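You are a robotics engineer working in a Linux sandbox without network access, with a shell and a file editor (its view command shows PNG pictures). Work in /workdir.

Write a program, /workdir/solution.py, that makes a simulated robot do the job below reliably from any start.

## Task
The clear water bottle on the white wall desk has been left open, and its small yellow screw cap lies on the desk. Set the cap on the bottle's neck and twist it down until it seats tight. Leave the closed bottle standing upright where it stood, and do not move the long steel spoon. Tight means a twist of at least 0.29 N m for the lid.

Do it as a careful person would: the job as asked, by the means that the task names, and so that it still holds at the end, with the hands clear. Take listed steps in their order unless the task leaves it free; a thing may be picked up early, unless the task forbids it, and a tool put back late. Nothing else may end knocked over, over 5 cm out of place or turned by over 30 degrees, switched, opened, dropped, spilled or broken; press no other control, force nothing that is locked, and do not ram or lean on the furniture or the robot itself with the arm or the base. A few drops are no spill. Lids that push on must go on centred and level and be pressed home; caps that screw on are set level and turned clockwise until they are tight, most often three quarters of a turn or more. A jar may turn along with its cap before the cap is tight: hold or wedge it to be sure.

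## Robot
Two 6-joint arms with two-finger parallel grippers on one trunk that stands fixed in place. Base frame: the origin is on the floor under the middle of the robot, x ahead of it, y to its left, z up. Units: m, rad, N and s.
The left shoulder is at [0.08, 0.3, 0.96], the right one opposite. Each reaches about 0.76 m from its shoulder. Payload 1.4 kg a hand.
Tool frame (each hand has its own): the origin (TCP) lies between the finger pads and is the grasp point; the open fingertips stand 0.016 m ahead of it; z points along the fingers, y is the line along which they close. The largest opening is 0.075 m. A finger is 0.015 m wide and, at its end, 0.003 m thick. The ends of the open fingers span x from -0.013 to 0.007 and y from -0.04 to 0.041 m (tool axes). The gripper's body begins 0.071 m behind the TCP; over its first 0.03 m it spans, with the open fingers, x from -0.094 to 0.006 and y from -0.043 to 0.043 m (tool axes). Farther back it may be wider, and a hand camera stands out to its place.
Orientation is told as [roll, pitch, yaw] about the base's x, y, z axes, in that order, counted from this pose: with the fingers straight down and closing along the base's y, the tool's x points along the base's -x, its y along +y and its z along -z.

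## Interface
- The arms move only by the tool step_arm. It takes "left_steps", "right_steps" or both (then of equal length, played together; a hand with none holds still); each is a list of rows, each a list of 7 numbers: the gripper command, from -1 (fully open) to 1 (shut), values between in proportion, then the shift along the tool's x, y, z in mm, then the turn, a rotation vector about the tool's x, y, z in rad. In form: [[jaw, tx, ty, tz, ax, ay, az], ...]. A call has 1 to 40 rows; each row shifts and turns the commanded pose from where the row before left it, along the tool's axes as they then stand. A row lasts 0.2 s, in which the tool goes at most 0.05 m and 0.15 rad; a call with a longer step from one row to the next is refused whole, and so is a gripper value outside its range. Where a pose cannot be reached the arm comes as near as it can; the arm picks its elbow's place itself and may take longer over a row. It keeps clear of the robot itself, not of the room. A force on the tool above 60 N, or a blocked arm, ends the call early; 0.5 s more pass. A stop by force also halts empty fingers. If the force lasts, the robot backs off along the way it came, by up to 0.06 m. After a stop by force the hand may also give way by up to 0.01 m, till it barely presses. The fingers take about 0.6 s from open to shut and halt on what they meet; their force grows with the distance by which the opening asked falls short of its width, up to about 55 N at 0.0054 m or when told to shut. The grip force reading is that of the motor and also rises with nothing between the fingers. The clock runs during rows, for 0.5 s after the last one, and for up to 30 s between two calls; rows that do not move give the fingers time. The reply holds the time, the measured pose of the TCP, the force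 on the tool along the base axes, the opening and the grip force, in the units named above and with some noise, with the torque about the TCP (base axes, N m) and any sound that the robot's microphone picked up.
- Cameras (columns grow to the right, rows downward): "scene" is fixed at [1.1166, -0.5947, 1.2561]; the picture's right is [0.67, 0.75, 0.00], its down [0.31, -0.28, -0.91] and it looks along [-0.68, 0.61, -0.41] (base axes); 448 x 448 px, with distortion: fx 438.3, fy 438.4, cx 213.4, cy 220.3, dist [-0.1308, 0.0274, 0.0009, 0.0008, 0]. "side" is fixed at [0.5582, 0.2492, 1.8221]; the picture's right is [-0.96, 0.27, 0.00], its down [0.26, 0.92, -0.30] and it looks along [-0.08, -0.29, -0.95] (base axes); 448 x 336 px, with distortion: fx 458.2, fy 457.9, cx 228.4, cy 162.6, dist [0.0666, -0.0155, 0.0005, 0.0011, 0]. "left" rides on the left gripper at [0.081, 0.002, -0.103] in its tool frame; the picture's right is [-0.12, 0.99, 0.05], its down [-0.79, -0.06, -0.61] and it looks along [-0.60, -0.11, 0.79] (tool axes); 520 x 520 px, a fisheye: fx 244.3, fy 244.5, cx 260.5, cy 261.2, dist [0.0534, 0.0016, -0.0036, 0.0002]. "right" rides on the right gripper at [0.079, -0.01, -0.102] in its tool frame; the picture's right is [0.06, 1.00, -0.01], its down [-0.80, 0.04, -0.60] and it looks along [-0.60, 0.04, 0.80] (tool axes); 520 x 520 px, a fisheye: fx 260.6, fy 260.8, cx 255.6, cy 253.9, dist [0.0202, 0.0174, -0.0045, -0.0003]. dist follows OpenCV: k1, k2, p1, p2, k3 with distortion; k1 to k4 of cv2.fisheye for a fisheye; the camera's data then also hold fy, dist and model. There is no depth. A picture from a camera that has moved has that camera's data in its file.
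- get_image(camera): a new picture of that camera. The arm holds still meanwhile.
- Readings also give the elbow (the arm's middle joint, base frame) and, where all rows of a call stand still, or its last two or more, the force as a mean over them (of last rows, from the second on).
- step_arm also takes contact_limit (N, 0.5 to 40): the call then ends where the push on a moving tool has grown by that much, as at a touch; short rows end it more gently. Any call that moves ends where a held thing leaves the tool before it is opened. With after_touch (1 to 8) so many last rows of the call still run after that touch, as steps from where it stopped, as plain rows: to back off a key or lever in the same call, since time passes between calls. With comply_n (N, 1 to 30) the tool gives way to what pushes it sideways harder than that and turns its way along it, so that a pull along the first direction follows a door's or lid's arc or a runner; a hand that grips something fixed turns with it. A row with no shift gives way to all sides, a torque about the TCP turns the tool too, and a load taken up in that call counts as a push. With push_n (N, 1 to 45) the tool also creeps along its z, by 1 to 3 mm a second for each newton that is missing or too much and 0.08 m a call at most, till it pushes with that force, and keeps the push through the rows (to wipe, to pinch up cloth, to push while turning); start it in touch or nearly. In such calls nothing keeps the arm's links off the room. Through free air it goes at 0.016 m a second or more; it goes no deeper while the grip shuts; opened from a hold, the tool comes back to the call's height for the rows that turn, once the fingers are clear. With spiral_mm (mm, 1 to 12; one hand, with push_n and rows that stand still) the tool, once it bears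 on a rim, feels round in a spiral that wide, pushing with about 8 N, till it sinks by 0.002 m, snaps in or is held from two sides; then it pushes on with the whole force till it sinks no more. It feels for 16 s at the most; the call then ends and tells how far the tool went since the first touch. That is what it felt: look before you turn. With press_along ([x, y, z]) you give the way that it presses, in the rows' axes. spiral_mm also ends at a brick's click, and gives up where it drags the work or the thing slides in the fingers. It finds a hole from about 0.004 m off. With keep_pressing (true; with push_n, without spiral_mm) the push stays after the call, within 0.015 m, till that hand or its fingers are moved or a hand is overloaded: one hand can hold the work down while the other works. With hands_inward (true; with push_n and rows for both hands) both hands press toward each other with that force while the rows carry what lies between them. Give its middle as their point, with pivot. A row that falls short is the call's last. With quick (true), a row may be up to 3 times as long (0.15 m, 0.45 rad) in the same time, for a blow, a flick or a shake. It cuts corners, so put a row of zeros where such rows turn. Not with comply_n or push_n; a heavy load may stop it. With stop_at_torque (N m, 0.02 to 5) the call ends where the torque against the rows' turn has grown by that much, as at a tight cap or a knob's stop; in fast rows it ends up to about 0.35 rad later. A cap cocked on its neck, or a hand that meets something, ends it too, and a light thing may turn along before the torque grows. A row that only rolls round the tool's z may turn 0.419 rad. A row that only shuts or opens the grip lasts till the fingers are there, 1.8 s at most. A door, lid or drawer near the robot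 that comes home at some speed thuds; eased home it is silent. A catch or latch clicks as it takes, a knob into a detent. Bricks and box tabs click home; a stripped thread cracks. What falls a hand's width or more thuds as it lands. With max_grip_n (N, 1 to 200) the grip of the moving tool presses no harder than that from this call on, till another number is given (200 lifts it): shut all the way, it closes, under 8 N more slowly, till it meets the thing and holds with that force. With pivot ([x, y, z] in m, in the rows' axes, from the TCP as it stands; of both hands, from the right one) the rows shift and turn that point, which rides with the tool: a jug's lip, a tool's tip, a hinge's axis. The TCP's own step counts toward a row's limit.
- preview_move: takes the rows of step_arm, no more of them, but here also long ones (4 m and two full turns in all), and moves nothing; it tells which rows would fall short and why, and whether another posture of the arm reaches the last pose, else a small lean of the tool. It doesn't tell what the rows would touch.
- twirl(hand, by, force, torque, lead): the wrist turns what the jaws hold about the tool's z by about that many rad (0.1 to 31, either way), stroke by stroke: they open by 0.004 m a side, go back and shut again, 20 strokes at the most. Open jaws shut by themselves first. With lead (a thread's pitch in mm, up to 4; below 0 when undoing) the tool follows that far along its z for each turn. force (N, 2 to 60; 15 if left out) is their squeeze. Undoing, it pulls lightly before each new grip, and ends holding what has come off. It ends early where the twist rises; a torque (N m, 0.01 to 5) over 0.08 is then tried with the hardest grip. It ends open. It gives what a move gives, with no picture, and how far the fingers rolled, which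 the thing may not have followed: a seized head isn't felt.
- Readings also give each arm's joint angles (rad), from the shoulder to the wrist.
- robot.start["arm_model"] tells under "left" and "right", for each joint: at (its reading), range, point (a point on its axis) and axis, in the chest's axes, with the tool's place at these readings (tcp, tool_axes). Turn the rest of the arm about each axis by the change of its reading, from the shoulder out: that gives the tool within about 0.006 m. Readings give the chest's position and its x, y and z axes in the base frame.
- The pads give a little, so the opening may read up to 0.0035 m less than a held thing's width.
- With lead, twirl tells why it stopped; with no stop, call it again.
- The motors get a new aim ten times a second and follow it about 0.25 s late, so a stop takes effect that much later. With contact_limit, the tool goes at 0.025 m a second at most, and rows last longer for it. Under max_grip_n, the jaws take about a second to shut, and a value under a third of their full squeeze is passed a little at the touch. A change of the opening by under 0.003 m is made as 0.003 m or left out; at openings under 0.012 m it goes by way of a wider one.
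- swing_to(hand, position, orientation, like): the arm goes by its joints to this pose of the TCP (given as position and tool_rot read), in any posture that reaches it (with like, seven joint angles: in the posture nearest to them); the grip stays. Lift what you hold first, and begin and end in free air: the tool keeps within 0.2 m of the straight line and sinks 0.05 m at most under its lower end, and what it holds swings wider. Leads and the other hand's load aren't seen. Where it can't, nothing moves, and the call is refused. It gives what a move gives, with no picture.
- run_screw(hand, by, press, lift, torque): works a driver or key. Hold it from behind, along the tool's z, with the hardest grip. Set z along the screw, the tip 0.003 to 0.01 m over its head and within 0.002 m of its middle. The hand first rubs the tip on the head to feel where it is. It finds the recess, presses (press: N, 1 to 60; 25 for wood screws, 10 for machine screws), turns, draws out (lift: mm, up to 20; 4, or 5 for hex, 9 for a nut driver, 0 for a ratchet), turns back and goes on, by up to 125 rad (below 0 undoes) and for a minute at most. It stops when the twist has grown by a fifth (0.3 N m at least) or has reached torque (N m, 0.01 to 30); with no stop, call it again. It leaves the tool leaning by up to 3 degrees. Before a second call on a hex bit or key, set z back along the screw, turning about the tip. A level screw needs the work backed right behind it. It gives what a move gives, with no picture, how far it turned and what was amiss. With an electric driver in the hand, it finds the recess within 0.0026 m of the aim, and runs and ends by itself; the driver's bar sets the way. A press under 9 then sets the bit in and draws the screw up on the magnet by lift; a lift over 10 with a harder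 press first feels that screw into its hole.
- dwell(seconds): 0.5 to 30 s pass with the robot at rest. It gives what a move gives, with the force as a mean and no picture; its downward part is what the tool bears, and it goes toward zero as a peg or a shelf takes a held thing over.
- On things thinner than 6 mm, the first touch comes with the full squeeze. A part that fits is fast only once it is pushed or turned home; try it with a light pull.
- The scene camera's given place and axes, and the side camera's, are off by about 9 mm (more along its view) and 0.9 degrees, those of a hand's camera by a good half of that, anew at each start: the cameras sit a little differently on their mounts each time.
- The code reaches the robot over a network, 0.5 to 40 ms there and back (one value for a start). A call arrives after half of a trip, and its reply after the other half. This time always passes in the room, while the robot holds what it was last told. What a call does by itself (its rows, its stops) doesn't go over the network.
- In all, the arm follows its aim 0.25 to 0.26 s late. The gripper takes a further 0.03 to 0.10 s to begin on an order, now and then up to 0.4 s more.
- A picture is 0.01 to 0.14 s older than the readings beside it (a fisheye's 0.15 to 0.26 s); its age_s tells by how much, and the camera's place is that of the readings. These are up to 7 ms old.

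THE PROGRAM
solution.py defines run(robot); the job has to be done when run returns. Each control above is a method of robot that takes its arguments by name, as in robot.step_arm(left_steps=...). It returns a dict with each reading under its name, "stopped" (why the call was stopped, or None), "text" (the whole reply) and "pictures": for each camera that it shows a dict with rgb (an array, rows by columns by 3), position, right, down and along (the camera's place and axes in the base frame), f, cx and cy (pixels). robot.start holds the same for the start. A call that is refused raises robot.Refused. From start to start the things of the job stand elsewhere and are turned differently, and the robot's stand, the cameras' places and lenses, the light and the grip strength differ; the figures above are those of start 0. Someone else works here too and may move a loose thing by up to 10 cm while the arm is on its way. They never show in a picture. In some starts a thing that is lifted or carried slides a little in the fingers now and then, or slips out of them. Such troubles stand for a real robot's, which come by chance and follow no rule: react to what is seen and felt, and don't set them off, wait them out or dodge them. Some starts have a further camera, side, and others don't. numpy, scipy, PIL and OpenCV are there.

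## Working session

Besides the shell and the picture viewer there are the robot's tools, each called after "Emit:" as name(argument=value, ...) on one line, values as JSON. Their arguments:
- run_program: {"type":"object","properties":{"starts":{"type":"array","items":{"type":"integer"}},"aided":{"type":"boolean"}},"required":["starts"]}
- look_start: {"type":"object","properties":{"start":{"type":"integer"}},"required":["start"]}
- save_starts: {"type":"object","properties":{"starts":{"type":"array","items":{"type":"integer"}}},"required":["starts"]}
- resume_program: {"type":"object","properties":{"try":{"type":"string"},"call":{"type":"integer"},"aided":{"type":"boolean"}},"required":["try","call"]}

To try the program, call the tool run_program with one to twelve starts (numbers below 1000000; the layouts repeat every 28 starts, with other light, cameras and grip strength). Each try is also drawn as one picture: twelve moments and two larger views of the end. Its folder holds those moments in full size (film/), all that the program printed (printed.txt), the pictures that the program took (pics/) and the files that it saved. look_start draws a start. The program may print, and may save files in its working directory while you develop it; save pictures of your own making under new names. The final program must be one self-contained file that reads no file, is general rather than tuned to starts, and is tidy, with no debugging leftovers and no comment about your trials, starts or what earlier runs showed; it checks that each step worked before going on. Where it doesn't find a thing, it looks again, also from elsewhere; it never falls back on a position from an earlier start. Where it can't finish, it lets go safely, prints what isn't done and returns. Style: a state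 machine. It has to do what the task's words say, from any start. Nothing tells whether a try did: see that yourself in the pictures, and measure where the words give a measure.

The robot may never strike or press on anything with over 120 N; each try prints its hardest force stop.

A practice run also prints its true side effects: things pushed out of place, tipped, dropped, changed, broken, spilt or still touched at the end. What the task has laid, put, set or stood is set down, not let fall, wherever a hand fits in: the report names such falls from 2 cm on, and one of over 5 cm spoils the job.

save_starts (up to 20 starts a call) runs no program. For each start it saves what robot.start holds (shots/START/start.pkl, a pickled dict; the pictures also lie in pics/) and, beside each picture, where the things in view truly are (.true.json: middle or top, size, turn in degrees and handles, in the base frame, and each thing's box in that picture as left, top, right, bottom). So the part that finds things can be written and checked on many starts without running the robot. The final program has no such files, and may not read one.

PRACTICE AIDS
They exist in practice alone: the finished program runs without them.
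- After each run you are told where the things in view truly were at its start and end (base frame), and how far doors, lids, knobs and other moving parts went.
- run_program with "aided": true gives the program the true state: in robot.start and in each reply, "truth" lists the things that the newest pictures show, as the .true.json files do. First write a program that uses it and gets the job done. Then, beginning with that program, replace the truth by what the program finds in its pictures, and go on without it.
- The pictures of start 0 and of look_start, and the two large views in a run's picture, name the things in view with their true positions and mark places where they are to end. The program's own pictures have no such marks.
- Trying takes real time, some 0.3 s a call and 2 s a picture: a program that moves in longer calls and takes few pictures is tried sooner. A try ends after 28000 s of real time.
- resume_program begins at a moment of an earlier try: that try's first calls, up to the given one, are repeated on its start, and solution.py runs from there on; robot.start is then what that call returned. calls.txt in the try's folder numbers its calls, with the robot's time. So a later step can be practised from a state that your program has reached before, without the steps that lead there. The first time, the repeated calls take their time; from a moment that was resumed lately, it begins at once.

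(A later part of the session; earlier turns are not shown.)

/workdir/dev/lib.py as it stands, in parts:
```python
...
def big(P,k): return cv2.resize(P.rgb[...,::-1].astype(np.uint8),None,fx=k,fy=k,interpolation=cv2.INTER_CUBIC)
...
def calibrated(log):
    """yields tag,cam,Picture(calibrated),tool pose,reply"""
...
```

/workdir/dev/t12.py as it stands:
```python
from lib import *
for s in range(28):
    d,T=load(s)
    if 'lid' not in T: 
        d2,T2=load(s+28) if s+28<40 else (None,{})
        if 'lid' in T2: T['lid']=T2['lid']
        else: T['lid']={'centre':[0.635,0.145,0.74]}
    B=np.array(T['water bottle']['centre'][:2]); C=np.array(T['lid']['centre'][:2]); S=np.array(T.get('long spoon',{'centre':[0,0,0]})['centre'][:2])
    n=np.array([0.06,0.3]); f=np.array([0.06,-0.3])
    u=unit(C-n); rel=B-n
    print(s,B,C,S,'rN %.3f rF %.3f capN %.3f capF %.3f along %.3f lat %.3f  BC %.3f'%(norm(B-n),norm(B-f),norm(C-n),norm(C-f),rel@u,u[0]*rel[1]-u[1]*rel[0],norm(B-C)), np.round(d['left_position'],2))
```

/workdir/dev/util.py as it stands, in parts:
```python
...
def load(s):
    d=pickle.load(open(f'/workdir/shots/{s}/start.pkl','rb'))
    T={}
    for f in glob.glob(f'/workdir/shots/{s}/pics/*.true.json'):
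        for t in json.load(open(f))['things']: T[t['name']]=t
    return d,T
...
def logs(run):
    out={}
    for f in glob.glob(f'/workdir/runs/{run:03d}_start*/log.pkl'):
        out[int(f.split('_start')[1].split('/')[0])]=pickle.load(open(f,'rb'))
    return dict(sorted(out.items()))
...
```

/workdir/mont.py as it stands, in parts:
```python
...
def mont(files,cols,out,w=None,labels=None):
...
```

```bash
cd /workdir; cat dev/parts/p3_camera.py dev/parts/p4_arm.py dev/parts/p5_things.py
```

```text
# ---------------------------------------------------------------- pictures

class Picture:
    """A picture with its camera."""

    def __init__(self, data):
        self.rgb = np.asarray(data["rgb"], np.float32)
        self.position = np.array(data["position"], float)
        self.axes = Rotation.from_matrix(np.array([data["right"], data["down"], data["along"]]).T).as_matrix()
        self.focal = np.array([data["f"], data.get("fy", data["f"])])
        self.middle = np.array([data["cx"], data["cy"]])
        self.fisheye = data.get("model") == "fisheye"
        self.dist = np.array(data.get("dist", np.zeros(5)), float)
        red, green, blue = np.moveaxis(self.rgb, -1, 0)
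        self.grey = (red + green + blue) / 3
        self.yellow = (red + green) / 2 - blue
        self.green = green - (red + blue) / 2

    def project(self, points):
        x, y, z = np.moveaxis((np.asarray(points) - self.position) @ self.axes, -1, 0)
        k = self.dist
        if self.fisheye:
            off = np.hypot(x, y) + 1e-12
            angle = np.arctan2(off, z)
            gain = angle * np.polyval([*k[3::-1], 1], np.minimum(angle, 1.5) ** 2) / off
            flat = x * gain, y * gain
        else:
            x, y = x / np.maximum(z, 1e-3), y / np.maximum(z, 1e-3)
            rr = np.minimum(x * x + y * y, 2.0)
            gain = np.polyval([k[4], k[1], k[0], 1], rr)
            flat = (x * gain + 2 * k[2] * x * y + k[3] * (rr + 2 * x * x),
                    y * gain + 2 * k[3] * x * y + k[2] * (rr + 2 * y * y))
        return np.stack(flat, -1) * self.focal + self.middle

    def rays(self, pixels):
        flat = ((np.asarray(pixels, float) - self.middle) / self.focal).reshape(-1, 1, 2)
        undistort = cv2.fisheye.undistortPoints if self.fisheye else cv2.undistortPoints
        flat = undistort(flat, np.eye(3), self.dist).reshape(np.shape(pixels))
        return unit(np.concatenate([flat, np.ones_like(flat[..., :1])], -1)) @ self.axes.T

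    def shows(self, pixels, border=2):
        inside = np.all((pixels > border) & (pixels < np.array(self.grey.shape[::-1]) - 1 - border), -1)
        return inside & (norm((pixels - self.middle) / self.focal) < 1.12)

    def scale(self, point):
        """Pixels per metre at a point."""
        return self.focal[0] / norm(point - self.position)

    def contour(self, points, tangents, inside):
        """Pixels of contour points and the normals there, which point away from `inside`."""
        pixels = self.project(points)
        normals = unit(self.project(points + 1e-4 * tangents) - pixels)[..., ::-1] * [1, -1]
        flip = np.sum(normals * (pixels - self.project(inside)), -1) < 0
        return pixels, np.where(flip[..., None], -normals, normals)


def sample(image, pixels):
    if image.ndim == 3:
        return np.stack([sample(channel, pixels) for channel in np.moveaxis(image, -1, 0)], -1)
    return ndimage.map_coordinates(image, [pixels[..., 1], pixels[..., 0]], order=1, mode="nearest")


def blur(image, sigma):
    return cv2.GaussianBlur(image, (0, 0), sigma)


class Puck(NamedTuple):
    """A short cylinder whose outline can be seen up to `arc` to either side of its front."""
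    radius: float
    height: float
    rounding: float = 0.0
    arc: float = np.pi

    def outline(self, eye, middle, axis):
        """Points of the outline and their tangents."""
        sight = eye - middle
        front = unit(sight - axis * (sight @ axis))
        around = lambda angle: np.cos(angle) * front + np.sin(angle) * np.cross(axis, front)
        outward = around(np.linspace(-self.arc, self.arc, 61)[:, None])
        points, tangents = [], []
        for end, bevel in ((-1, 0.0), (1, self.rounding)):
            seen = outward[(outward @ sight > self.radius) != (end * (sight @ axis) > self.height / 2)]
            edge = (self.radius - bevel) * seen + end * (self.height / 2 - bevel) * axis
            away = unit(np.cross(np.cross(axis, seen), sight - edge))
            points.append(edge + bevel * away * np.sign(np.sum(away * edge, -1))[:, None])
            tangents.append(np.cross(axis, seen))
        graze = np.arccos(min(self.radius / (sight @ front), 1.0))
        rises = np.linspace(-0.35 * self.height, 0.35 * self.height - self.rounding / 2, 6)[:, None]
        for angle in (-graze, graze):
            points.append(self.radius * around(angle) + rises * axis)
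            tangents.append(np.tile(axis, (len(rises), 1)))
        return middle + np.concatenate(points), np.concatenate(tangents)


class Fit(NamedTuple):
    point: np.ndarray
    axis: np.ndarray
    share: float        # of the outline that lies on an edge
    contrast: float     # how fast the picture falls across those edges, per pixel


def seek_puck(picture, image, puck, guess, axis, radius, depths):
    """Where, within `radius` pixels of a guess, a puck fits best: a start for fit_puck."""
    sight = guess - picture.position
    right = unit(np.cross(sight, picture.axes[:, 1]))
    across = np.stack([right, unit(np.cross(sight, right))]) / picture.scale(guess)
    steps = np.arange(-radius, radius + 0.1, max(1.0, radius / 20))
    grid = np.stack(np.meshgrid(steps, steps), -1).reshape(-1, 2)
    best = -np.inf, guess
    for depth in depths:
        middle = picture.position + sight * depth
        pixels, normals = picture.contour(*puck.outline(picture.position, middle, axis), middle)
        middles = middle + depth * grid @ across
        probes = pixels + (picture.project(middles) - picture.project(middle))[:, None]
        fall = sample(image, probes - 1.2 * normals) - sample(image, probes + 1.2 * normals)
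        scores = np.tanh(fall / 40).mean(1)
        best = max(best, (scores.max(), middles[scores.argmax()]), key=lambda pair: pair[0])
    return best[1]


def fit_puck(picture, image, puck, guess, axis, reaches, tilt=1e-4, depth=0.02):
    """Moves a puck until `image` falls across its outline. `tilt` and `depth` tell how freely.

    A colour image falls where it goes from the colour inside to that outside.
    """
    point, given = np.array(guess, float), axis
    ray = unit(point - picture.position)
    stiffness = np.diag(np.array([0.02, 0.02, 0.02, tilt, tilt]) ** -2.0)
    stiffness[:3, :3] += np.outer(ray, ray) / depth ** 2
    for reach in reaches:
        points, tangents = puck.outline(picture.position, point, axis)
        pixels, normals = picture.contour(points, tangents, point)
        steps = np.arange(-reach, reach + 0.01, 0.25)
        probes, across = pixels[:, None] + steps[:, None] * normals[:, None], 0.75 * normals[:, None]
        fall = (sample(image, probes - across) - sample(image, probes + across)) / 1.5
        if image.ndim == 3:
            change = unit(sample(image, pixels - 2.5 * normals) - sample(image, pixels + 2.5 * normals))
            fall = np.sum(fall * change[:, None], -1)
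        fall = ndimage.gaussian_filter1d(fall, 1.5, axis=1, mode="nearest")
        best = np.argmax(fall * np.exp(-0.5 * (steps / reach) ** 2), axis=1)
        contrast = fall[np.arange(len(best)), best]
        peak = np.maximum(fall - 0.8 * contrast[:, None], 0) * (np.abs(steps - steps[best, None]) <= 1) + 1e-9
        offsets = (peak @ steps) / peak.sum(1)
        usable = picture.shows(pixels) & (contrast > 3)
        if usable.sum() < 8:
            return Fit(point, axis, 0.0, 0.0)
        hinges = tipping(axis).T[:2]
        motions = [*np.eye(3), *(np.cross(hinge, points - point) for hinge in hinges)]
        slopes = np.stack([np.sum((picture.project(points + 1e-4 * motion) - pixels) * normals, -1) * 1e4
                           for motion in motions], -1)
        trust = usable * np.minimum(contrast / np.median(contrast[usable]), 1)
        pull = stiffness @ [0, 0, 0, *(hinges @ np.cross(axis, given))]
        change = np.zeros(5)
        for spread in np.array([1.0, 0.5, 0.25, 0.25]) * reach:
            weighted = slopes.T * trust / (1 + ((offsets - slopes @ change) / spread) ** 2) ** 2
            change = np.linalg.solve(weighted @ slopes + stiffness, weighted @ offsets + pull)
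        point, axis = point + change[:3], turn(change[3:] @ hinges) @ axis
    good = usable & (np.abs(offsets - slopes @ change) < 0.8)
    return Fit(point, axis, good.mean(), np.median(contrast[good]) if good.any() else 0.0)


def crossing(sightings):
    """The point that best fits (point, eye) sightings: each is vague along its view, and the last counts most."""
    weights = []
    for (point, eye), across in zip(sightings[::-1], [0.0003] + [0.0012] * len(sightings)):
        along = np.outer(unit(point - eye), unit(point - eye))
        weights.insert(0, (np.eye(3) - along) / across ** 2 + along / 0.004 ** 2)
    return np.linalg.solve(sum(weights), sum(weight @ point for weight, (point, _) in zip(weights, sightings)))


# an open finger's outline as the hand's camera sees it: slanted edge, tip and back (tool axes)
FINGER_OUTLINE = np.array([[-0.0355, 0.038, -0.022], [-0.0086, 0.038, 0.016], [0.005, 0.038, 0.016],
                           [0.005, 0.0402, 0.016], [0.005, 0.0443, -0.008], [0.005, 0.057, -0.04]])


def mount_error(picture, tool):
    """How far the hand's camera sits from where it is said to be (tool axes), told by the open fingers."""
    points, tangents = [], []
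    for corners in (FINGER_OUTLINE, FINGER_OUTLINE * [1, -1, 1]):
        for a, b, count in zip(corners, corners[1:], (14, 4, 3, 9, 7)):
            points += [a + (b - a) * (i + 0.5) / count for i in range(count)]
            tangents += [unit(b - a)] * count
    points = tool.place(points)
    normals = picture.contour(points, np.array(tangents) @ tool.axes.T, tool.position)[1]
    image = np.sqrt(blur(picture.rgb, 0.7) + 4)
    dx, dy = cv2.Sobel(image, cv2.CV_32F, 1, 0), cv2.Sobel(image, cv2.CV_32F, 0, 1)
    products = np.stack([dx * dx, 2 * dx * dy, dy * dy]).mean(-1) / ((dx * dx + dy * dy).mean(-1) + 1e-6) ** 0.75
    weights = normals[:, 0] ** 2, normals[:, 0] * normals[:, 1], normals[:, 1] ** 2
    best = np.zeros(3)
    for reach, count in ((0.014, 29), (0.0012, 9), (0.0004, 7)):
        steps = np.linspace(-reach, reach, count)
        shifts = best + np.stack(np.meshgrid(steps, steps, steps), -1).reshape(-1, 3)
        pixels = picture.project(points - (shifts @ tool.axes.T)[:, None])
        best = shifts[np.argmax(sum(sample(image, pixels) @ weight for image, weight in zip(products, weights)))]
    return best

# -------------------------------------------------------------------- arms

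OPENING = 0.075
PLAY = rad([0.15, 0.65, 0.55, 0.35, 0.35, 0.4])     # about how far friction lets each joint trail


class Trouble(Exception):
    """A step did not work out."""


class Arm:
    """One arm with its camera. Its commands lead each joint by what friction makes it trail."""

    def __init__(self, robot, name):
        self.robot, self.name = robot, name
        self.link = Linkage(robot.start["arm_model"][name], np.array(robot.start["chest position"]))
        self.read(robot.start)
        self.home = self.command = self.pose
        self.jaw = -1.0
        self.leads = np.array([-PLAY, PLAY])        # for a falling and for a rising joint
        self.rising = np.ones(6, int)
        picture = Picture(robot.start["pictures"][name])
        self.camera = Pose(self.pose.local(picture.position), self.pose.axes.T @ picture.axes)
        self.mounts = [mount_error(picture, self.pose)]

    def read(self, reply):
        value = lambda key: np.array(reply[f"{self.name}_{key}"], float)
        axes = Rotation.from_euler("xyz", value("tool_rot")).as_matrix() @ TOOL_DOWN
        self.pose = Pose(value("position"), axes)
        self.force, self.moment = value("contact_force"), value("moment")
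        self.width = float(value("width"))

    def look(self):
        """A picture of the hand's camera, which also tells where the tool has come to."""
        picture = Picture(self.robot.get_image(camera=self.name)["pictures"][self.name])
        self.pose = pose_holding(picture.position, self.camera.position, picture.axes @ self.camera.axes.T)
        if len(self.mounts) < 3 and self.jaw == -1:
            self.mounts.append(mount_error(picture, self.pose))
        picture.position += self.pose.axes @ np.median(self.mounts, axis=0)
        return picture

    def send(self, commands, rest=0, **options):
        """Runs through commanded poses, a row for each, and rests for some rows."""
        poses = [self.command, *commands]
        rows = [[self.jaw, *(1000 * a.local(b.position)).tolist(), *turn_of(a.axes.T @ b.axes).tolist()]
                for a, b in zip(poses, poses[1:])]
        rows += [[self.jaw, 0, 0, 0, 0, 0, 0]] * rest
        for first in range(0, len(rows), 40):
            reply = self.robot.step_arm(**{f"{self.name}_steps": rows[first:first + 40]}, **options)
            self.read(reply)
            if reply["stopped"] or "out of reach" in reply["text"]:
                self.command = self.pose
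                raise Trouble(f"the {self.name} arm was stopped: {reply['stopped'] or 'out of reach'}")
        self.command = poses[-1]

    def follow(self, path, rest=2, free=True):
        """Takes the tool along a path. After a move through free air it learns how far the joints trail."""
        joints = np.arange(6)
        reached, command = self.link.solve(self.pose)[0], self.link.solve(self.command)[0]
        moved, rising, commands = np.zeros(6, bool), self.rising, []
        for pose in path:
            posture, spare = self.link.solve(pose)
            if spare < 0:
                raise Trouble(f"the {self.name} arm cannot reach {pose.position.round(2)}")
            moving = np.abs(posture - reached) > rad(0.05)
            rising = np.where(moving, posture > reached, rising)
            reached = np.where(moving, posture, reached)
            command = np.where(moving, posture + self.leads[rising, joints], command)
            moved |= moving
            commands.append(self.link.pose(command))
        self.send(commands, rest)
        if free:
            miss = moved * (reached - self.link.solve(self.pose)[0])
            self.leads[rising, joints] += miss
            self.leads[1 - rising, joints] += miss * (rising == self.rising)
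            band = np.clip(self.leads[1] - self.leads[0], 0.5 * PLAY, 3 * PLAY)
            self.leads[1 - rising, joints] = self.leads[rising, joints] + np.where(rising, -band, band)
        self.rising = rising

    def move(self, target, step=0.02, **options):
        self.follow(straight_path(self.pose, target, step), **options)

    def swing(self, target):
        self.follow(self.link.swing_path(self.pose, target))

    def open(self, width=OPENING):
        self.jaw = 1 - 2 * width / OPENING
        self.send([], rest=2)

    def shut(self, force):
        self.jaw = 1.0
        self.send([], rest=2, max_grip_n=force)



# ------------------------------------------------------- the bottle and cap

CAP = Puck(0.0155, 0.013, rounding=0.003)
RING = Puck(0.016, 0.0045, arc=rad(115))    # the yellow band left on the neck
BODY_RADIUS = 0.032
# heights along the bottle, from the middle of the ring
MOUTH, WATER, LABEL_TOP, LABEL_FOOT, FOOT = 0.013, -0.070, -0.090, -0.140, -0.1985
WATER_RADIUS = 0.031


DEPTHS = 0.85, 0.92, 1.0, 1.08, 1.16


def fit_cap(picture, guess, axis=UP, radius=25):
    start = seek_puck(picture, picture.yellow, CAP, guess, axis, radius, DEPTHS if radius > 10 else (1.0,))
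    rough = fit_puck(picture, picture.yellow, CAP, start, axis, (4, 3))
    return fit_puck(picture, picture.rgb, CAP, rough.point, axis, (3, 2, 2), tilt=rad(8))


def fit_ring(picture, guess, axis=UP, radius=25, cap=None):
    """The ring near a guess. Close under a cap only its lower edge shows, which doesn't tell how far it is."""
    image, covered = picture.yellow, False
    if cap is not None:
        pixels, normals = picture.contour(*CAP.outline(picture.position, cap.point, cap.axis), cap.point)
        image = cv2.fillConvexPoly(image.copy(), cv2.convexHull(np.rint(pixels + 1.5 * normals).astype(np.int32)), 0)
        covered = (cap.point - guess) @ axis < MOUTH + 0.009
    start = seek_puck(picture, image, RING, guess, axis, radius, (1.0,) if covered else DEPTHS)
    return fit_puck(picture, image, RING._replace(arc=rad(80)) if covered else RING, start, axis, (3, 3, 2, 2),
                    depth=1e-5 if covered else 0.02)


def label_match(picture, rings, axis, tilts):
    """For each place of the ring and tilt of the bottle: how well label and water match, up to 1."""
    sight = picture.position - rings.mean(0)
    front = unit(sight - axis * (sight @ axis))
    side = np.cross(axis, front)
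    graze = np.arccos(min(BODY_RADIUS / (sight @ front), 0.9))
    rotations = turn(tilts).transpose(0, 2, 1)

    def fall(image, points, tangents, inside):
        points, tangents, inside = (np.atleast_2d(v) @ rotations for v in (points, tangents, inside))
        pixels, normals = picture.contour(rings[:, None] + points, tangents, rings[:, None] + inside)
        return picture.shows(pixels) * (sample(image, pixels - normals) - sample(image, pixels + normals))

    def circle(height, radius, arc, inward):
        angles = np.linspace(-arc, arc, 15)[:, None]
        outward = np.cos(angles) * front + np.sin(angles) * side
        points = radius * outward + height * axis
        return points, np.cross(axis, outward), points + 0.005 * inward * axis if inward else height * axis

    spine = np.tile(np.linspace(LABEL_TOP, LABEL_FOOT, 8), 2)[:, None] * axis
    flank = BODY_RADIUS * (np.cos(graze) * front + np.repeat([[-1], [1]], 8, 0) * np.sin(graze) * side)
    marks = [fall(picture.grey, *circle(LABEL_TOP, BODY_RADIUS, 0.9 * graze, -1)) / 40,
             fall(picture.green, *circle(LABEL_FOOT, BODY_RADIUS, 0.9 * graze, 1)) / 12,
             np.abs(fall(picture.grey, spine + flank, np.tile(axis, (16, 1)), spine)) / 40]
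    if sight @ axis > WATER + 0.05:
        marks.append(-fall(picture.grey, *circle(WATER, WATER_RADIUS, 1.2 * graze, 0)) / 40)
    return np.mean([np.tanh(mark).mean(1) for mark in marks], axis=0)


class Bottle(NamedTuple):
    ring: np.ndarray
    axis: np.ndarray
    match: float = 0.0

    def at(self, height):
        return self.ring + height * self.axis


def fit_label(picture, ring, axis=UP, span=rad(9)):
    """The bottle that hangs on a ring seen at about this place."""
    ray, distance = unit(ring - picture.position), norm(ring - picture.position)
    doubt = distance ** 2 * (0.06 if ray @ axis < -0.2 else 0.25)
    toward = unit(np.cross(ray, axis))
    directions = np.stack([toward, np.cross(axis, toward)])
    depth, tilt, reach = 0.0, np.zeros(3), np.array([span, span, 2.4 * doubt])
    for counts in np.array([[9, 9, 3], [3, 3, 2], [2, 2, 2], [2, 2, 2]]):
        grid = np.stack(np.meshgrid(*(np.linspace(-1, 1, 2 * n + 1) for n in counts)), -1).reshape(-1, 3) * reach
        tilts, depths = tilt + grid[:, :2] @ directions, depth + grid[:, 2]
        match = label_match(picture, ring + depths[:, None] * ray, axis, tilts)
        best = np.argmax(match - 0.02 * (depths / doubt) ** 2 - 0.05 * (norm(tilts) / rad(9)) ** 2)
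        tilt, depth, reach = tilts[best], depths[best], 1.2 * reach / counts
    return Bottle(ring + depth * ray, turn(tilt) @ axis, match[best])


def fit_body(picture, bottle, span=0.012):
    """The bottle by its label alone, for when the ring is hidden or near."""
    middle = (LABEL_TOP + LABEL_FOOT) / 2
    ray = unit(bottle.at(middle) - picture.position)
    side = unit(np.cross(ray, bottle.axis))
    down, ahead = np.cross(ray, side), np.cross(bottle.axis, side)
    state, reach = np.zeros(5), np.array([span, span, span, rad(4), rad(4)])
    for counts in np.array([[8, 8, 2, 1, 0], [2, 2, 2, 2, 0], [2, 2, 2, 1, 1], [1, 1, 1, 1, 1], [1, 1, 1, 1, 1]]):
        steps = (np.arange(-n, n + 1) / max(n, 1) for n in counts)
        states = state + np.stack(np.meshgrid(*steps), -1).reshape(-1, 5) * reach
        tilts = states[:, 3:] @ [ahead, side]
        rings = bottle.at(middle) + states[:, :3] @ [side, down, ray] - middle * (turn(tilts) @ bottle.axis)
        match = label_match(picture, rings, bottle.axis, tilts)
        best = np.argmax(match - 0.01 * np.sum((states / [span, span, span, rad(4), rad(2)]) ** 2, -1))
        state, reach = states[best], np.where(counts > 0, reach / np.maximum(counts, 1.7), reach)
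    return Bottle(rings[best], turn(tilts[best]) @ bottle.axis, match[best])
```

```bash
cd /workdir; cat dev/e5.py dev/e7.py dev/lib.py dev/util.py dev/logwrap.py dev/v3.py mont.py
```

```text
def mm(v): return np.round(np.asarray(v)*1000,1).tolist()
def dg(v): return np.round(np.degrees(v),1).tolist()
def see_bottle(a,guess,radius=30):
    P=a.look(); f=fit_ring(P,guess,radius=radius); b=fit_label(P,f.point)
    return P,f,b
def run(robot):
    robot=Spy(robot); T=robot.truth()
    B=np.array(T['water bottle']['centre']); C=np.array(T['lid']['centre']); R=B+UP*0.092
    s=1 if B[1]>-0.05 else -1
    N,F=[Arm(robot,n) for n in (('left','right') if s>0 else ('right','left'))]
    def scene(tag): robot.tag=tag; robot.get_image(camera='scene'); robot.get_image(camera='side')
    try:
        for a in (N,F):
            p=a.pose.position; hd=a.link.bearing(p)
            a.move(Pose(p+[0,0,0.13],attitude(hd,rad(10))))
        N.swing(pose_holding(R,[0.03,0,0.06],attitude(N.link.bearing(R),rad(28)))); robot.tag='overB'
        P,f,b=see_bottle(N,R,40); up=b.axis; RN=b.ring; print('N sees',mm(RN-R),dg(up[:2]),round(b.match,2))
        N.move(N.pose.shifted(UP*0.05))
        hd=N.link.bearing(C)
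        lean=rad(next(l for l in range(20,80,2) if min(N.link.solve(Pose(C+UP*h,tipping(up)@attitude(hd,rad(l))))[1] for h in (0,0.1))>0.15))
        A=tipping(up)@attitude(hd,lean)
        grip=np.array([0.005,0,0.016])+attitude(0,lean).T@[0.001,0,0.0065-0.001]
        print('lean',dg(lean),mm(grip))
        N.swing(Pose(np.array([*C[:2],1.04])-0.08*level(hd),A))
        N.swing(pose_holding(C+UP*0.08,grip,A)); robot.tag='cap80'; P=N.look()
        for h in (0.025,0.008,0.0,0.0):
            f=fit_cap(P,C,up); C=f.point
            print(robot.tag,mm(C),mm(pose_holding(C,grip,N.pose.axes).position-N.pose.position),round(f.share,2),dg(f.axis[:2]))
            N.move(pose_holding(C+UP*h,grip,A),step=0.01); robot.tag='h%d'%(h*1000)
            if h==0.025: N.open(0.048)
            P=N.look()
        f=fit_cap(P,C,up); C=f.point
        print(robot.tag,mm(C),mm(pose_holding(C,grip,N.pose.axes).position-N.pose.position),round(f.share,2),N.force)
        N.shut(25); print('width',N.width); held=N.pose.local(C)
        N.move(N.pose.shifted(UP*0.05),step=0.01); robot.tag='lift'; f=fit_cap(N.look(),N.pose.place(held),up); held=N.pose.local(f.point)
        print(robot.tag,N.width,mm(held),round(f.share,2),dg(f.axis[:2]))
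        N.swing(Pose(np.array([*C[:2],1.06])-0.08*level(hd),A))
        hN=N.link.bearing(R)
        h0,h1=(hN+rad(10),hN-rad(50)) if s>0 else (hN+rad(45),hN-rad(15))
        
        # holder
        hF=F.link.bearing(B); LF=rad(76); AF=attitude(hF,LF); GH=-0.092
        F.swing(Pose(R+UP*(GH+0.06)-level(hF)*0.24,attitude(hF,rad(60))))
        F.swing(Pose(R+UP*(GH+0.01)-level(hF)*0.12,AF)); robot.tag='F120'
        P,f,b=see_bottle(F,R,40); print('F sees',mm(b.ring-R),dg(b.axis[:2]),round(b.match,2))
        b=fit_body(P,b); print('F body',mm(b.ring-R),dg(b.axis[:2]),round(b.match,2))
        for d in (0.06,0.03,0.0,0.0):
            AF=tipping(b.axis)@attitude(hF,LF)
            F.move(Pose(b.at(GH)-level(hF)*d,AF),step=0.01); robot.tag='F%d'%(d*1000)
            b=fit_body(F.look(),b); print(robot.tag,mm(b.ring-R),dg(b.axis[:2]),round(b.match,2),mm(F.pose.local(b.at(GH))))
        F.shut(20); robot.tag='Fshut'; b=fit_body(F.look(),b); print(robot.tag,F.width,mm(b.ring-R),dg(b.axis[:2]),round(b.match,2),mm(F.pose.local(b.at(GH))),F.force)
        scene('held')
        att=lambda h: tipping(up)@attitude(h,lean)
        N.swing(pose_holding(RN+UP*0.07,held,tipping(up)@attitude(hN,lean+rad(8)))); N.swing(pose_holding(RN+UP*0.045,held,att(h1)))
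        S=[];H=[held]
        def see(tag,radius=10):
            robot.tag=tag; P=N.look(); f=fit_cap(P,N.pose.place(np.mean(H,0)),up,6); r=fit_ring(P,RN,up,radius,f)
            ray=unit(r.point-P.position); side=unit(np.cross(up,ray)); vert=np.cross(ray,side); d=f.point-r.point
            d=d-unit(f.point-P.position)*(d@np.cross(side,up))/(unit(f.point-P.position)@np.cross(side,up))
            tr=robot.truth(); t=np.array(tr['lid']['centre'])-tr['water bottle']['centre']-UP*0.1065
            print(tag,'side %.1f high %.1f'%(d@side*1000,d@up*1000),'ring',mm(r.point),round(r.share,2),'held',mm(N.pose.local(f.point)),dg(f.axis[:2]),'true',mm(t),tr['lid']['tilt'],tr['lid']['yaw'],tr['water bottle']['tilt'],tr['water bottle']['yaw'],N.force)
            return P,f,r,d@side,d@up
        def hover(tag,radius=10):
            nonlocal RN,held
            P,f,r,_,_=see(tag,radius); S.append((r.point,P.position)); H.append(N.pose.local(f.point)); RN=crossing(S); held=np.mean(H,0)
        hover('hov1',25); N.move(pose_holding(RN+up*0.028,held,att(h1)),step=0.01); hover('hov2')
        N.follow([pose_holding(RN+up*0.028,held,att(h1+(h0-h1)*t)) for t in eased(10)]); hover('hov3')
        N.move(pose_holding(RN+up*0.024,held,att(h0)),step=0.01); hover('hov4'); print(mm(RN),mm(held))
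        base=pose_holding(RN,held,att(h0))
        for h in (0.020,0.015,0.010,0.005):
            N.move(base.shifted(up*h),step=0.003,free=False); see('down%d'%(h*1000),4); print('   ',mm(N.pose.place(held)-RN))
        scene('set')
        c=N.pose.place(held)
        for stroke in range(12):
            start=N.pose; done=False; out=[]
            for k in range(1,7):
                ang=(h1-h0)*k/6; prev=(h1-h0)*(k-1)/6
                N.follow([start.turned(up*a,c).shifted(-up*0.005) for a in np.linspace(prev,ang,4)[1:]],rest=0,free=False)
                tq=(N.moment+np.cross(N.pose.position-c,N.force))@up
                out.append('%.2f@%.0f'%(tq,dg(turn_of(N.pose.axes@start.axes.T)[2])))
                if tq>0.55: done=True; break
            print(stroke,*out,mm(N.pose.place(held)-c),N.width)
            P,f,r,e,g=see('end%d'%stroke,6)
            if abs(e)>0.003: print('off'); return
            N.open(0.046); robot.tag='open%d'%stroke; f=fit_cap(N.look(),N.pose.place(held),up,8)
            if done: break
            g=grip+attitude(0,lean).T@[0,0,-0.002]
            N.follow([pose_holding(f.point+(c-f.point)*t,g,att(h1+(h0-h1)*t)) for t in eased(10)])
            robot.tag='back%d'%stroke; f=fit_cap(N.look(),c,up,8)
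            N.move(pose_holding(f.point,g,att(h0)),step=0.005); c=f.point; N.shut(40); held=N.pose.local(c); H[:]=[held]
        N.move(N.pose.shifted(UP*0.03)); robot.tag='after'; N.look(); scene('after')
        N.move(N.pose.shifted(UP*0.02)); F.open(); F.move(F.pose.shifted(-level(hF)*0.12)); scene('final')
    finally:
        robot.save()

def run(robot):
    robot=Spy(robot)
    L,R=Arm(robot,'left'),Arm(robot,'right')
    try:
        for a in (L,R):
            p=a.pose.position; a.move(Pose(p+[0,0,0.13],attitude(a.link.bearing(p),rad(10))),step=0.03)
        for a,s in ((L,1),(R,-1)):
            for k,(x,y,z,h,l) in enumerate([(0.38,0.26,1.08,-20,40),(0.40,0.12,1.08,-5,40),(0.42,0.36,1.08,-35,40)]):
                if s<0 and k: continue
                a.swing(Pose(np.array([x,y*s,z]),attitude(rad(h*s),rad(l)))); robot.tag='s%d'%k; a.look()
    finally:
        robot.save()
from util import *
import glob
for _f in sorted(glob.glob('/workdir/dev/parts/p*.py')): exec(compile(open(_f).read(),_f,'exec'))
def draw(P,pts,im,k,col=(0,0,255)):
    for u in P.project(pts).reshape(-1,3-1): cv2.circle(im,tuple(np.round((u+.5)*k-.5).astype(int)),1,col,-1)
def big(P,k): return cv2.resize(P.rgb[...,::-1].astype(np.uint8),None,fx=k,fy=k,interpolation=cv2.INTER_CUBIC)
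def crop(im,c,w,h,flip=True):
    im=cv2.copyMakeBorder(im,h,h,w,w,0); x,y=np.clip(np.round(c).astype(int),0,[im.shape[1]-2*w,im.shape[0]-2*h])
    o=im[y+h-h//2:y+h+h//2,x+w-w//2:x+w+w//2]
    return np.ascontiguousarray(o[::-1,::-1] if flip else o)
def toolpose(rep,h): return Pose(np.array(rep[h+'_position']),Rotation.from_euler('xyz',rep[h+'_tool_rot']).as_matrix()@TOOL_DOWN)
def calibrated(log):
    """yields tag,cam,Picture(calibrated),tool pose,reply"""
    start=log[0]; cal={}
    for tag,c,p,last,rep in pics(log):
        if c not in('left','right'): yield tag,c,Picture(p),None,rep; continue
        if c not in cal:
            P0=Picture(start['pictures'][c]); T0=toolpose(start,c); cal[c]=(P0,T0,mount_error(P0,T0))
        P0,T0,m=cal[c]
        P=Picture(p); T=pose_holding(P.position,T0.local(P0.position),P.axes@P0.axes.T@T0.axes); P.position+=T.axes@m
        yield tag,c,P,T,rep
def true0(log,name):
    for x in log[0].get('truth',[]):
        if x['name']==name: return np.array(x['centre'])
np.set_printoptions(suppress=True,linewidth=200)
def mm(v): return np.round(np.asarray(v)*1000,1).tolist()
def dg(v): return np.round(np.degrees(v),1).tolist()
import pickle,json,glob,os,numpy as np,cv2,sys
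sys.path.insert(0,'/workdir')
from mont import mont
def load(s):
    d=pickle.load(open(f'/workdir/shots/{s}/start.pkl','rb'))
    T={}
    for f in glob.glob(f'/workdir/shots/{s}/pics/*.true.json'):
        for t in json.load(open(f))['things']: T[t['name']]=t
    return d,T
def project(p,X):
    X=np.asarray(X,float); R=np.array([p['right'],p['down'],p['along']])
    c=(X-np.array(p['position']))@R.T; k=p['dist']
    if p['model']=='fisheye':
        r=np.hypot(c[...,0],c[...,1])+1e-12; t=np.arctan2(r,c[...,2]); t2=t*t
        td=t*(1+t2*(k[0]+t2*(k[1]+t2*(k[2]+t2*k[3]))))
        x,y=c[...,0]*td/r,c[...,1]*td/r
    else:
        z=np.maximum(c[...,2],1e-3); a,b=c[...,0]/z,c[...,1]/z; r2=a*a+b*b
        g=1+r2*(k[0]+r2*(k[1]+r2*k[4]))
        x=a*g+2*k[2]*a*b+k[3]*(r2+2*a*a); y=b*g+k[2]*(r2+2*b*b)+2*k[3]*a*b
        x=np.where(r2>2,1e3,x)
    return np.stack([p['f']*x+p['cx'],p['fy']*y+p['cy']],-1)
def logs(run):
    out={}
    for f in glob.glob(f'/workdir/runs/{run:03d}_start*/log.pkl'):
        out[int(f.split('_start')[1].split('/')[0])]=pickle.load(open(f,'rb'))
    return dict(sorted(out.items()))
def pics(log):
    start,L=log; last=start
    for tag,name,kw,rep in L:
        if name=='get_image': yield tag,kw['camera'],rep['pictures'][kw['camera']],last,rep
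        elif 'left_position' in rep: last=rep


import pickle as _pk
class Spy:
    """Dev only: logs every call."""
    def __init__(s, robot):
        s._r = robot; s.start = robot.start; s.Refused = robot.Refused; s.log = []; s.tag = ''
    def __getattr__(s, name):
        f = getattr(s._r, name)
        def call(**kw):
            rep = f(**kw); s.log.append((s.tag, name, kw, rep)); return rep
        return call
    def save(s):
        _pk.dump((s.start, s.log), open('log.pkl', 'wb'))
    def truth(s):
        T = {t['name']: t for t in s.start.get('truth', [])}
        for _, _, _, rep in s.log:
            T.update({t['name']: t for t in rep.get('truth', [])})
        return T
from lib import *
import sys
run=int(sys.argv[1]); s=int(sys.argv[2]); tags=sys.argv[3].split(','); cams=sys.argv[4].split(',') if len(sys.argv)>4 else None
k=float(sys.argv[5]) if len(sys.argv)>5 else 3
ims=[];lab=[]
for tag,c,P,T,rep in calibrated(logs(run)[s]):
    if any(tag.startswith(t) for t in tags) and (not cams or c in cams):
        if T is None or k==1: im=big(P,1); im=im if T is None else np.ascontiguousarray(im[::-1,::-1])
        else: im=crop(big(P,k),P.project(T.place([0.01,0,0.02]))*k,480,480)
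        ims.append(im); lab.append(tag+' '+c[0])
mont(ims,min(4,len(ims)),'/workdir/m1.png',labels=lab)
import sys,cv2,numpy as np
def mont(files,cols,out,w=None,labels=None):
    ims=[cv2.imread(f) if isinstance(f,str) else f for f in files]
    ims=[i if i is not None else np.zeros((100,100,3),np.uint8) for i in ims]
    if w: ims=[cv2.resize(i,(w,int(i.shape[0]*w/i.shape[1])),interpolation=cv2.INTER_AREA if w<i.shape[1] else cv2.INTER_CUBIC) for i in ims]
    H=max(i.shape[0] for i in ims);W=max(i.shape[1] for i in ims)
    rows=(len(ims)+cols-1)//cols
    M=np.zeros((rows*H,cols*W,3),np.uint8)
    for k,i in enumerate(ims):
        y,x=k//cols*H,k%cols*W
        M[y:y+i.shape[0],x:x+i.shape[1]]=i
        if labels: cv2.putText(M,str(labels[k]),(x+4,y+16),0,0.5,(0,0,255),2)
    cv2.imwrite(out,M)
```

```bash
cd /workdir/dev; cat > t19.py <<'E'
from lib import *
L=logs(10); ims=[];lab=[]
for s in list(L)[:6]:
    for tag,c,P,T,rep in calibrated(L[s]):
        ims.append(np.ascontiguousarray(big(P,1)[::-1,::-1])); lab.append(f'{s} {tag} {c}')
mont(ims,4,'/workdir/m1.png',w=330,labels=lab)
E
python t19.py; python t12.py; cat parts/p0_head.py
```

```text
0 [0.511 0.193] [0.656 0.016] [ 0.779 -0.141] rN 0.464 rF 0.668 capN 0.660 capF 0.675 along 0.453 lat 0.097  BC 0.229 [0.4  0.3  0.89]
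1 [0.715 0.107] [0.64  0.021] [ 0.762 -0.136] rN 0.683 rF 0.771 capN 0.644 capF 0.663 along 0.674 lat 0.110  BC 0.114 [0.4  0.3  0.88]
2 [0.525 0.261] [0.623 0.132] [ 0.771 -0.002] rN 0.467 rF 0.729 capN 0.588 capF 0.710 along 0.457 lat 0.096  BC 0.162 [0.4  0.3  0.89]
3 [0.553 0.21 ] [0.603 0.087] [ 0.742 -0.057] rN 0.501 rF 0.709 capN 0.583 capF 0.667 along 0.492 lat 0.096  BC 0.133 [0.4  0.3  0.89]
4 [0.478 0.316] [0.635 0.145] [0.792 0.018] rN 0.418 rF 0.744 capN 0.596 capF 0.727 along 0.399 lat 0.124  BC 0.232 [0.2  0.62 0.89]
5 [0.505 0.233] [0.581 0.14 ] [0.733 0.01 ] rN 0.450 rF 0.694 capN 0.545 capF 0.682 along 0.445 lat 0.067  BC 0.120 [0.31 0.3  0.89]
6 [0.519 0.048] [0.609 0.079] [ 0.747 -0.066] rN 0.524 rF 0.576 capN 0.592 capF 0.667 along 0.520 lat -0.062  BC 0.095 [0.4  0.3  0.89]
7 [0.579 0.096] [0.638 0.046] [ 0.766 -0.108] rN 0.558 rF 0.653 capN 0.631 capF 0.674 along 0.557 lat 0.022  BC 0.077 [0.4  0.3  0.89]
8 [0.584 0.259] [0.616 0.149] [0.769 0.021] rN 0.526 rF 0.766 capN 0.576 capF 0.715 along 0.516 lat 0.098  BC 0.115 [0.4  0.3  0.89]
9 [0.65  0.102] [0.572 0.037] [ 0.699 -0.117] rN 0.622 rF 0.714 capN 0.576 capF 0.613 along 0.615 lat 0.093  BC 0.102 [0.4  0.3  0.88]
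10 [0.643 0.192] [0.659 0.063] [ 0.791 -0.087] rN 0.593 rF 0.763 capN 0.644 capF 0.700 along 0.582 lat 0.114  BC 0.130 [0.4  0.3  0.88]
11 [0.462 0.267] [0.622 0.111] [ 0.763 -0.031] rN 0.403 rF 0.695 capN 0.593 capF 0.696 along 0.392 lat 0.097  BC 0.223 [0.31 0.3  0.89]
12 [0.49  0.156] [0.643 0.091] [ 0.783 -0.051] rN 0.453 rF 0.627 capN 0.619 capF 0.702 along 0.453 lat 0.010  BC 0.166 [0.4  0.3  0.89]
13 [0.607 0.134] [0.544 0.076] [ 0.686 -0.064] rN 0.572 rF 0.698 capN 0.533 capF 0.613 along 0.566 lat 0.079  BC 0.086 [0.4  0.3  0.89]
14 [0.612 0.228] [0.623 0.067] [ 0.758 -0.08 ] rN 0.557 rF 0.764 capN 0.609 capF 0.672 along 0.538 lat 0.145  BC 0.161 [0.39 0.3  0.89]
15 [0.492 0.118] [0.558 0.001] [ 0.683 -0.155] rN 0.469 rF 0.601 capN 0.581 capF 0.582 along 0.464 lat 0.066  BC 0.134 [0.4  0.3  0.89]
16 [0.546 0.188] [0.601 0.084] [ 0.74 -0.06] rN 0.499 rF 0.689 capN 0.583 capF 0.663 along 0.493 lat 0.076  BC 0.118 [0.4  0.3  0.88]
17 [0.478 0.3  ] [0.559 0.1  ] [ 0.71 -0.03] rN 0.418 rF 0.731 capN 0.538 capF 0.640 along 0.388 lat 0.156  BC 0.216 [0.31 0.3  0.88]
18 [0.503 0.151] [0.603 0.053] [ 0.737 -0.094] rN 0.467 rF 0.632 capN 0.597 capF 0.648 along 0.465 lat 0.048  BC 0.140 [0.4  0.3  0.88]
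19 [0.509 0.021] [ 0.589 -0.003] [ 0.711 -0.161] rN 0.529 rF 0.552 capN 0.610 capF 0.607 along 0.528 lat -0.019  BC 0.084 [0.4 0.3 0.9]
20 [0.568 0.261] [0.604 0.051] [ 0.736 -0.099] rN 0.509 rF 0.757 capN 0.598 capF 0.647 along 0.478 lat 0.176  BC 0.213 [0.4  0.3  0.88]
21 [0.404 0.036] [0.562 0.   ] [ 0.69  -0.154] rN 0.434 rF 0.481 capN 0.585 capF 0.585 along 0.431 lat -0.050  BC 0.162 [0.4  0.3  0.89]
22 [0.525 0.261] [0.581 0.14 ] [0.736 0.015] rN 0.467 rF 0.729 capN 0.545 capF 0.682 along 0.456 lat 0.099  BC 0.133 [0.4  0.3  0.89]
23 [0.733 0.126] [0.662 0.067] [ 0.796 -0.081] rN 0.695 rF 0.796 capN 0.646 capF 0.705 along 0.690 lat 0.081  BC 0.092 [0.4  0.3  0.88]
24 [ 0.488 -0.135] [ 0.483 -0.351] [ 0.487 -0.551] rN 0.610 rF 0.459 capN 0.776 capF 0.426 along 0.598 lat 0.122  BC 0.216 [0.4  0.3  0.89]
25 [0.571 0.208] [0.656 0.101] [ 0.795 -0.043] rN 0.519 rF 0.721 capN 0.628 capF 0.718 along 0.514 lat 0.075  BC 0.137 [0.4  0.3  0.88]
26 [0.611 0.216] [0.563 0.136] [0.719 0.011] rN 0.557 rF 0.755 capN 0.529 capF 0.666 along 0.550 lat 0.091  BC 0.093 [0.4  0.3  0.88]
27 [0.456 0.11 ] [0.548 0.058] [ 0.69  -0.082] rN 0.439 rF 0.570 capN 0.545 capF 0.605 along 0.439 lat 0.006  BC 0.106 [0.4  0.3  0.89]
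from typing import NamedTuple

import cv2
import numpy as np
from scipy import ndimage
from scipy.spatial.transform import Rotation
```

View /workdir/m1.png

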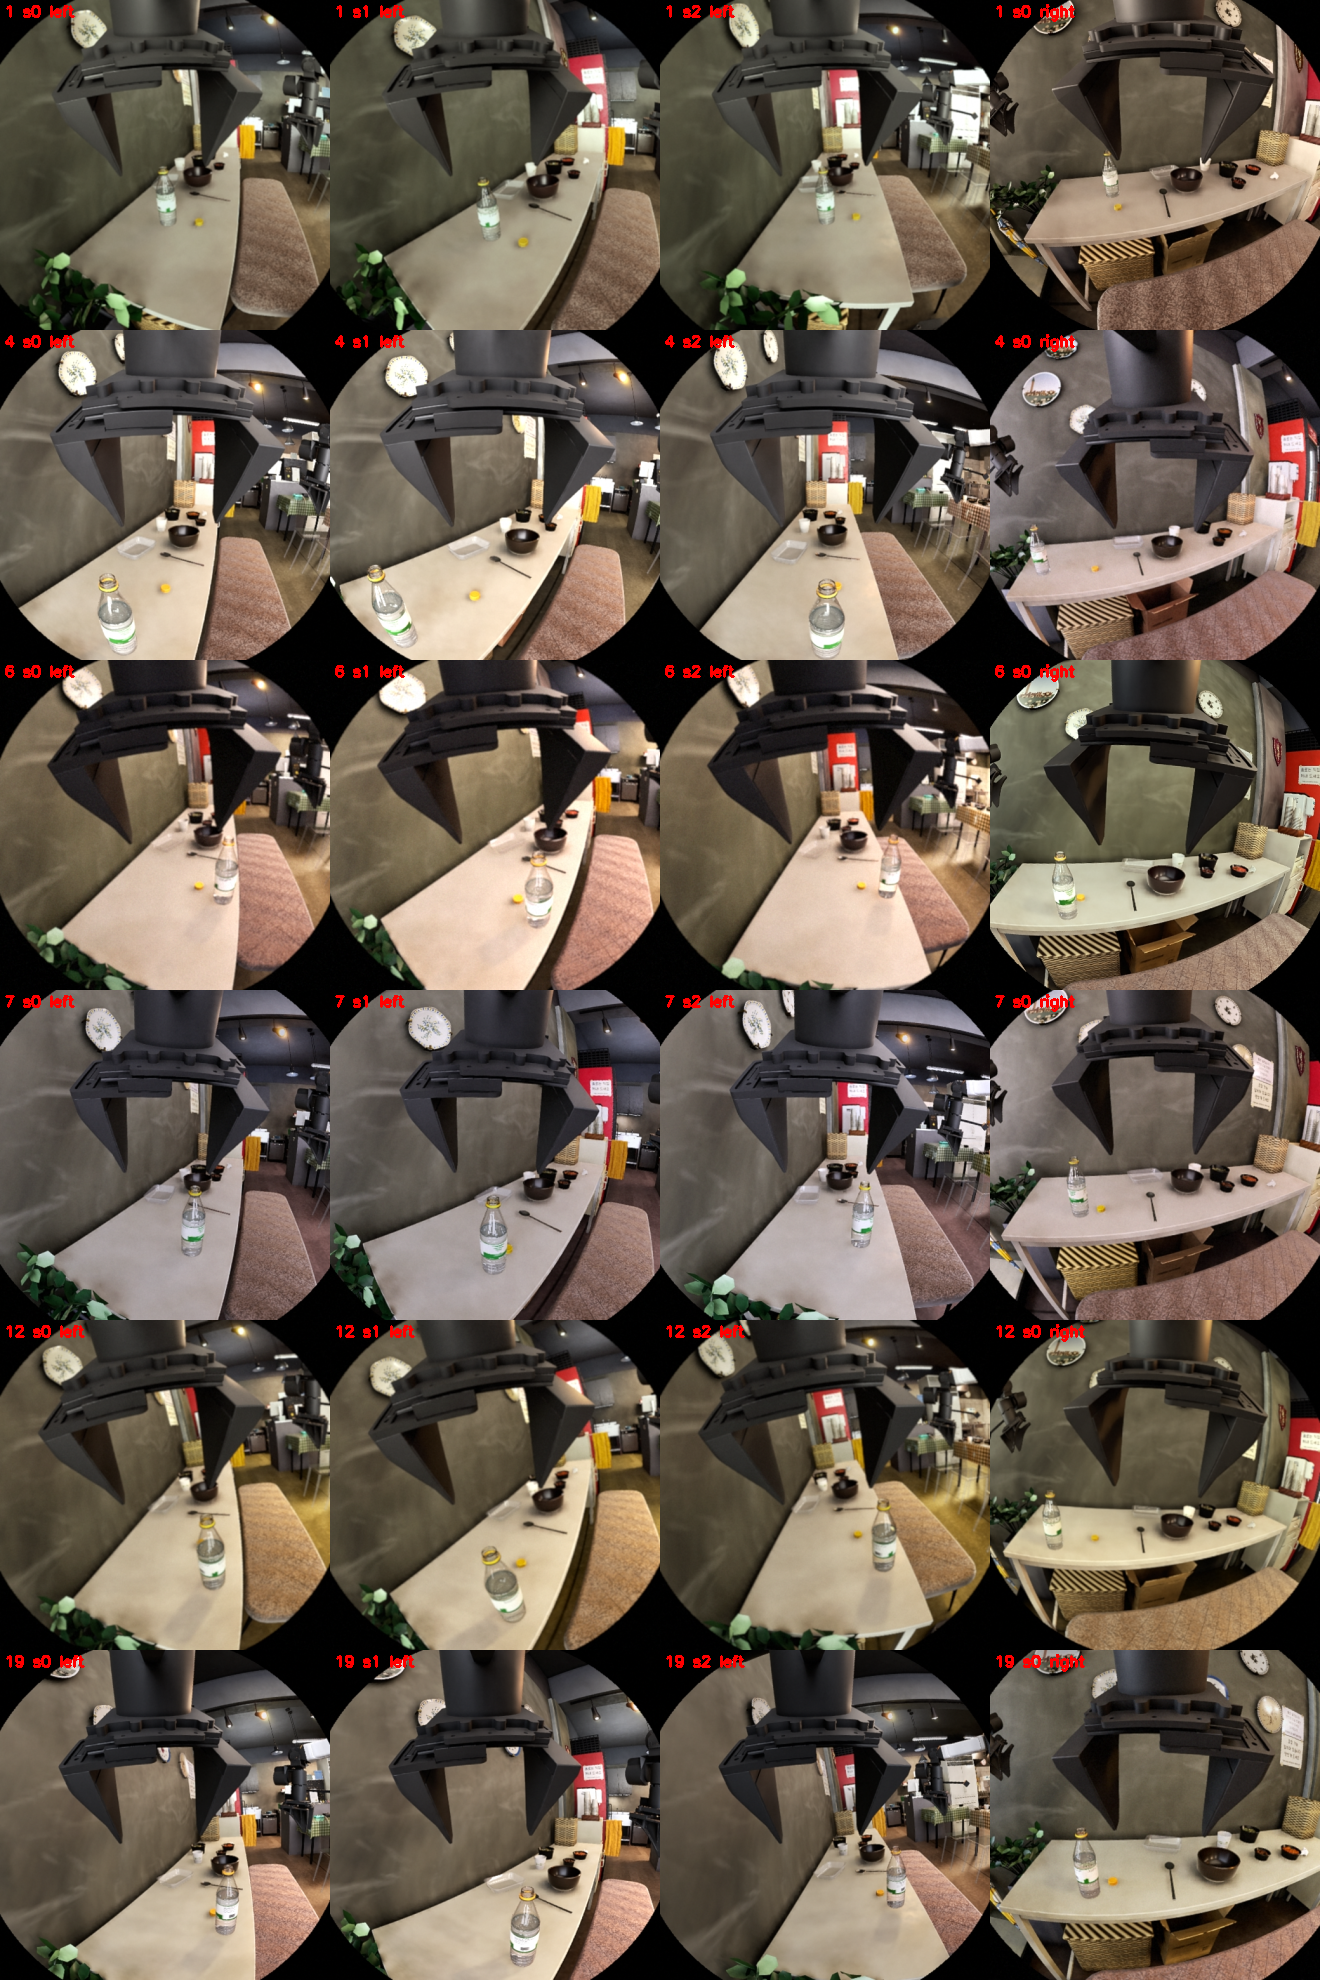

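```bash
cd /workdir/dev; cat > t19.py <<'E'
from lib import *
ims=[];lab=[]
for s in (0,1,6,7,12,19,21,24):
    d,T=load(s)
    for c in ('scene','side'):
        ims.append(d['pictures'][c]['rgb'][...,::-1].copy()); lab.append(f'{s} {c}')
mont(ims,4,'/workdir/m1.png',w=448,labels=lab)
L=logs(10); ims=[];lab=[]
for s in list(L)[6:]:
    for tag,c,P,T,rep in calibrated(L[s]):
        ims.append(np.ascontiguousarray(big(P,1)[::-1,::-1])); lab.append(f'{s} {tag} {c}')
mont(ims,4,'/workdir/m2.png',w=300,labels=lab)
E
python t19.py
```

```text
(no output)
```

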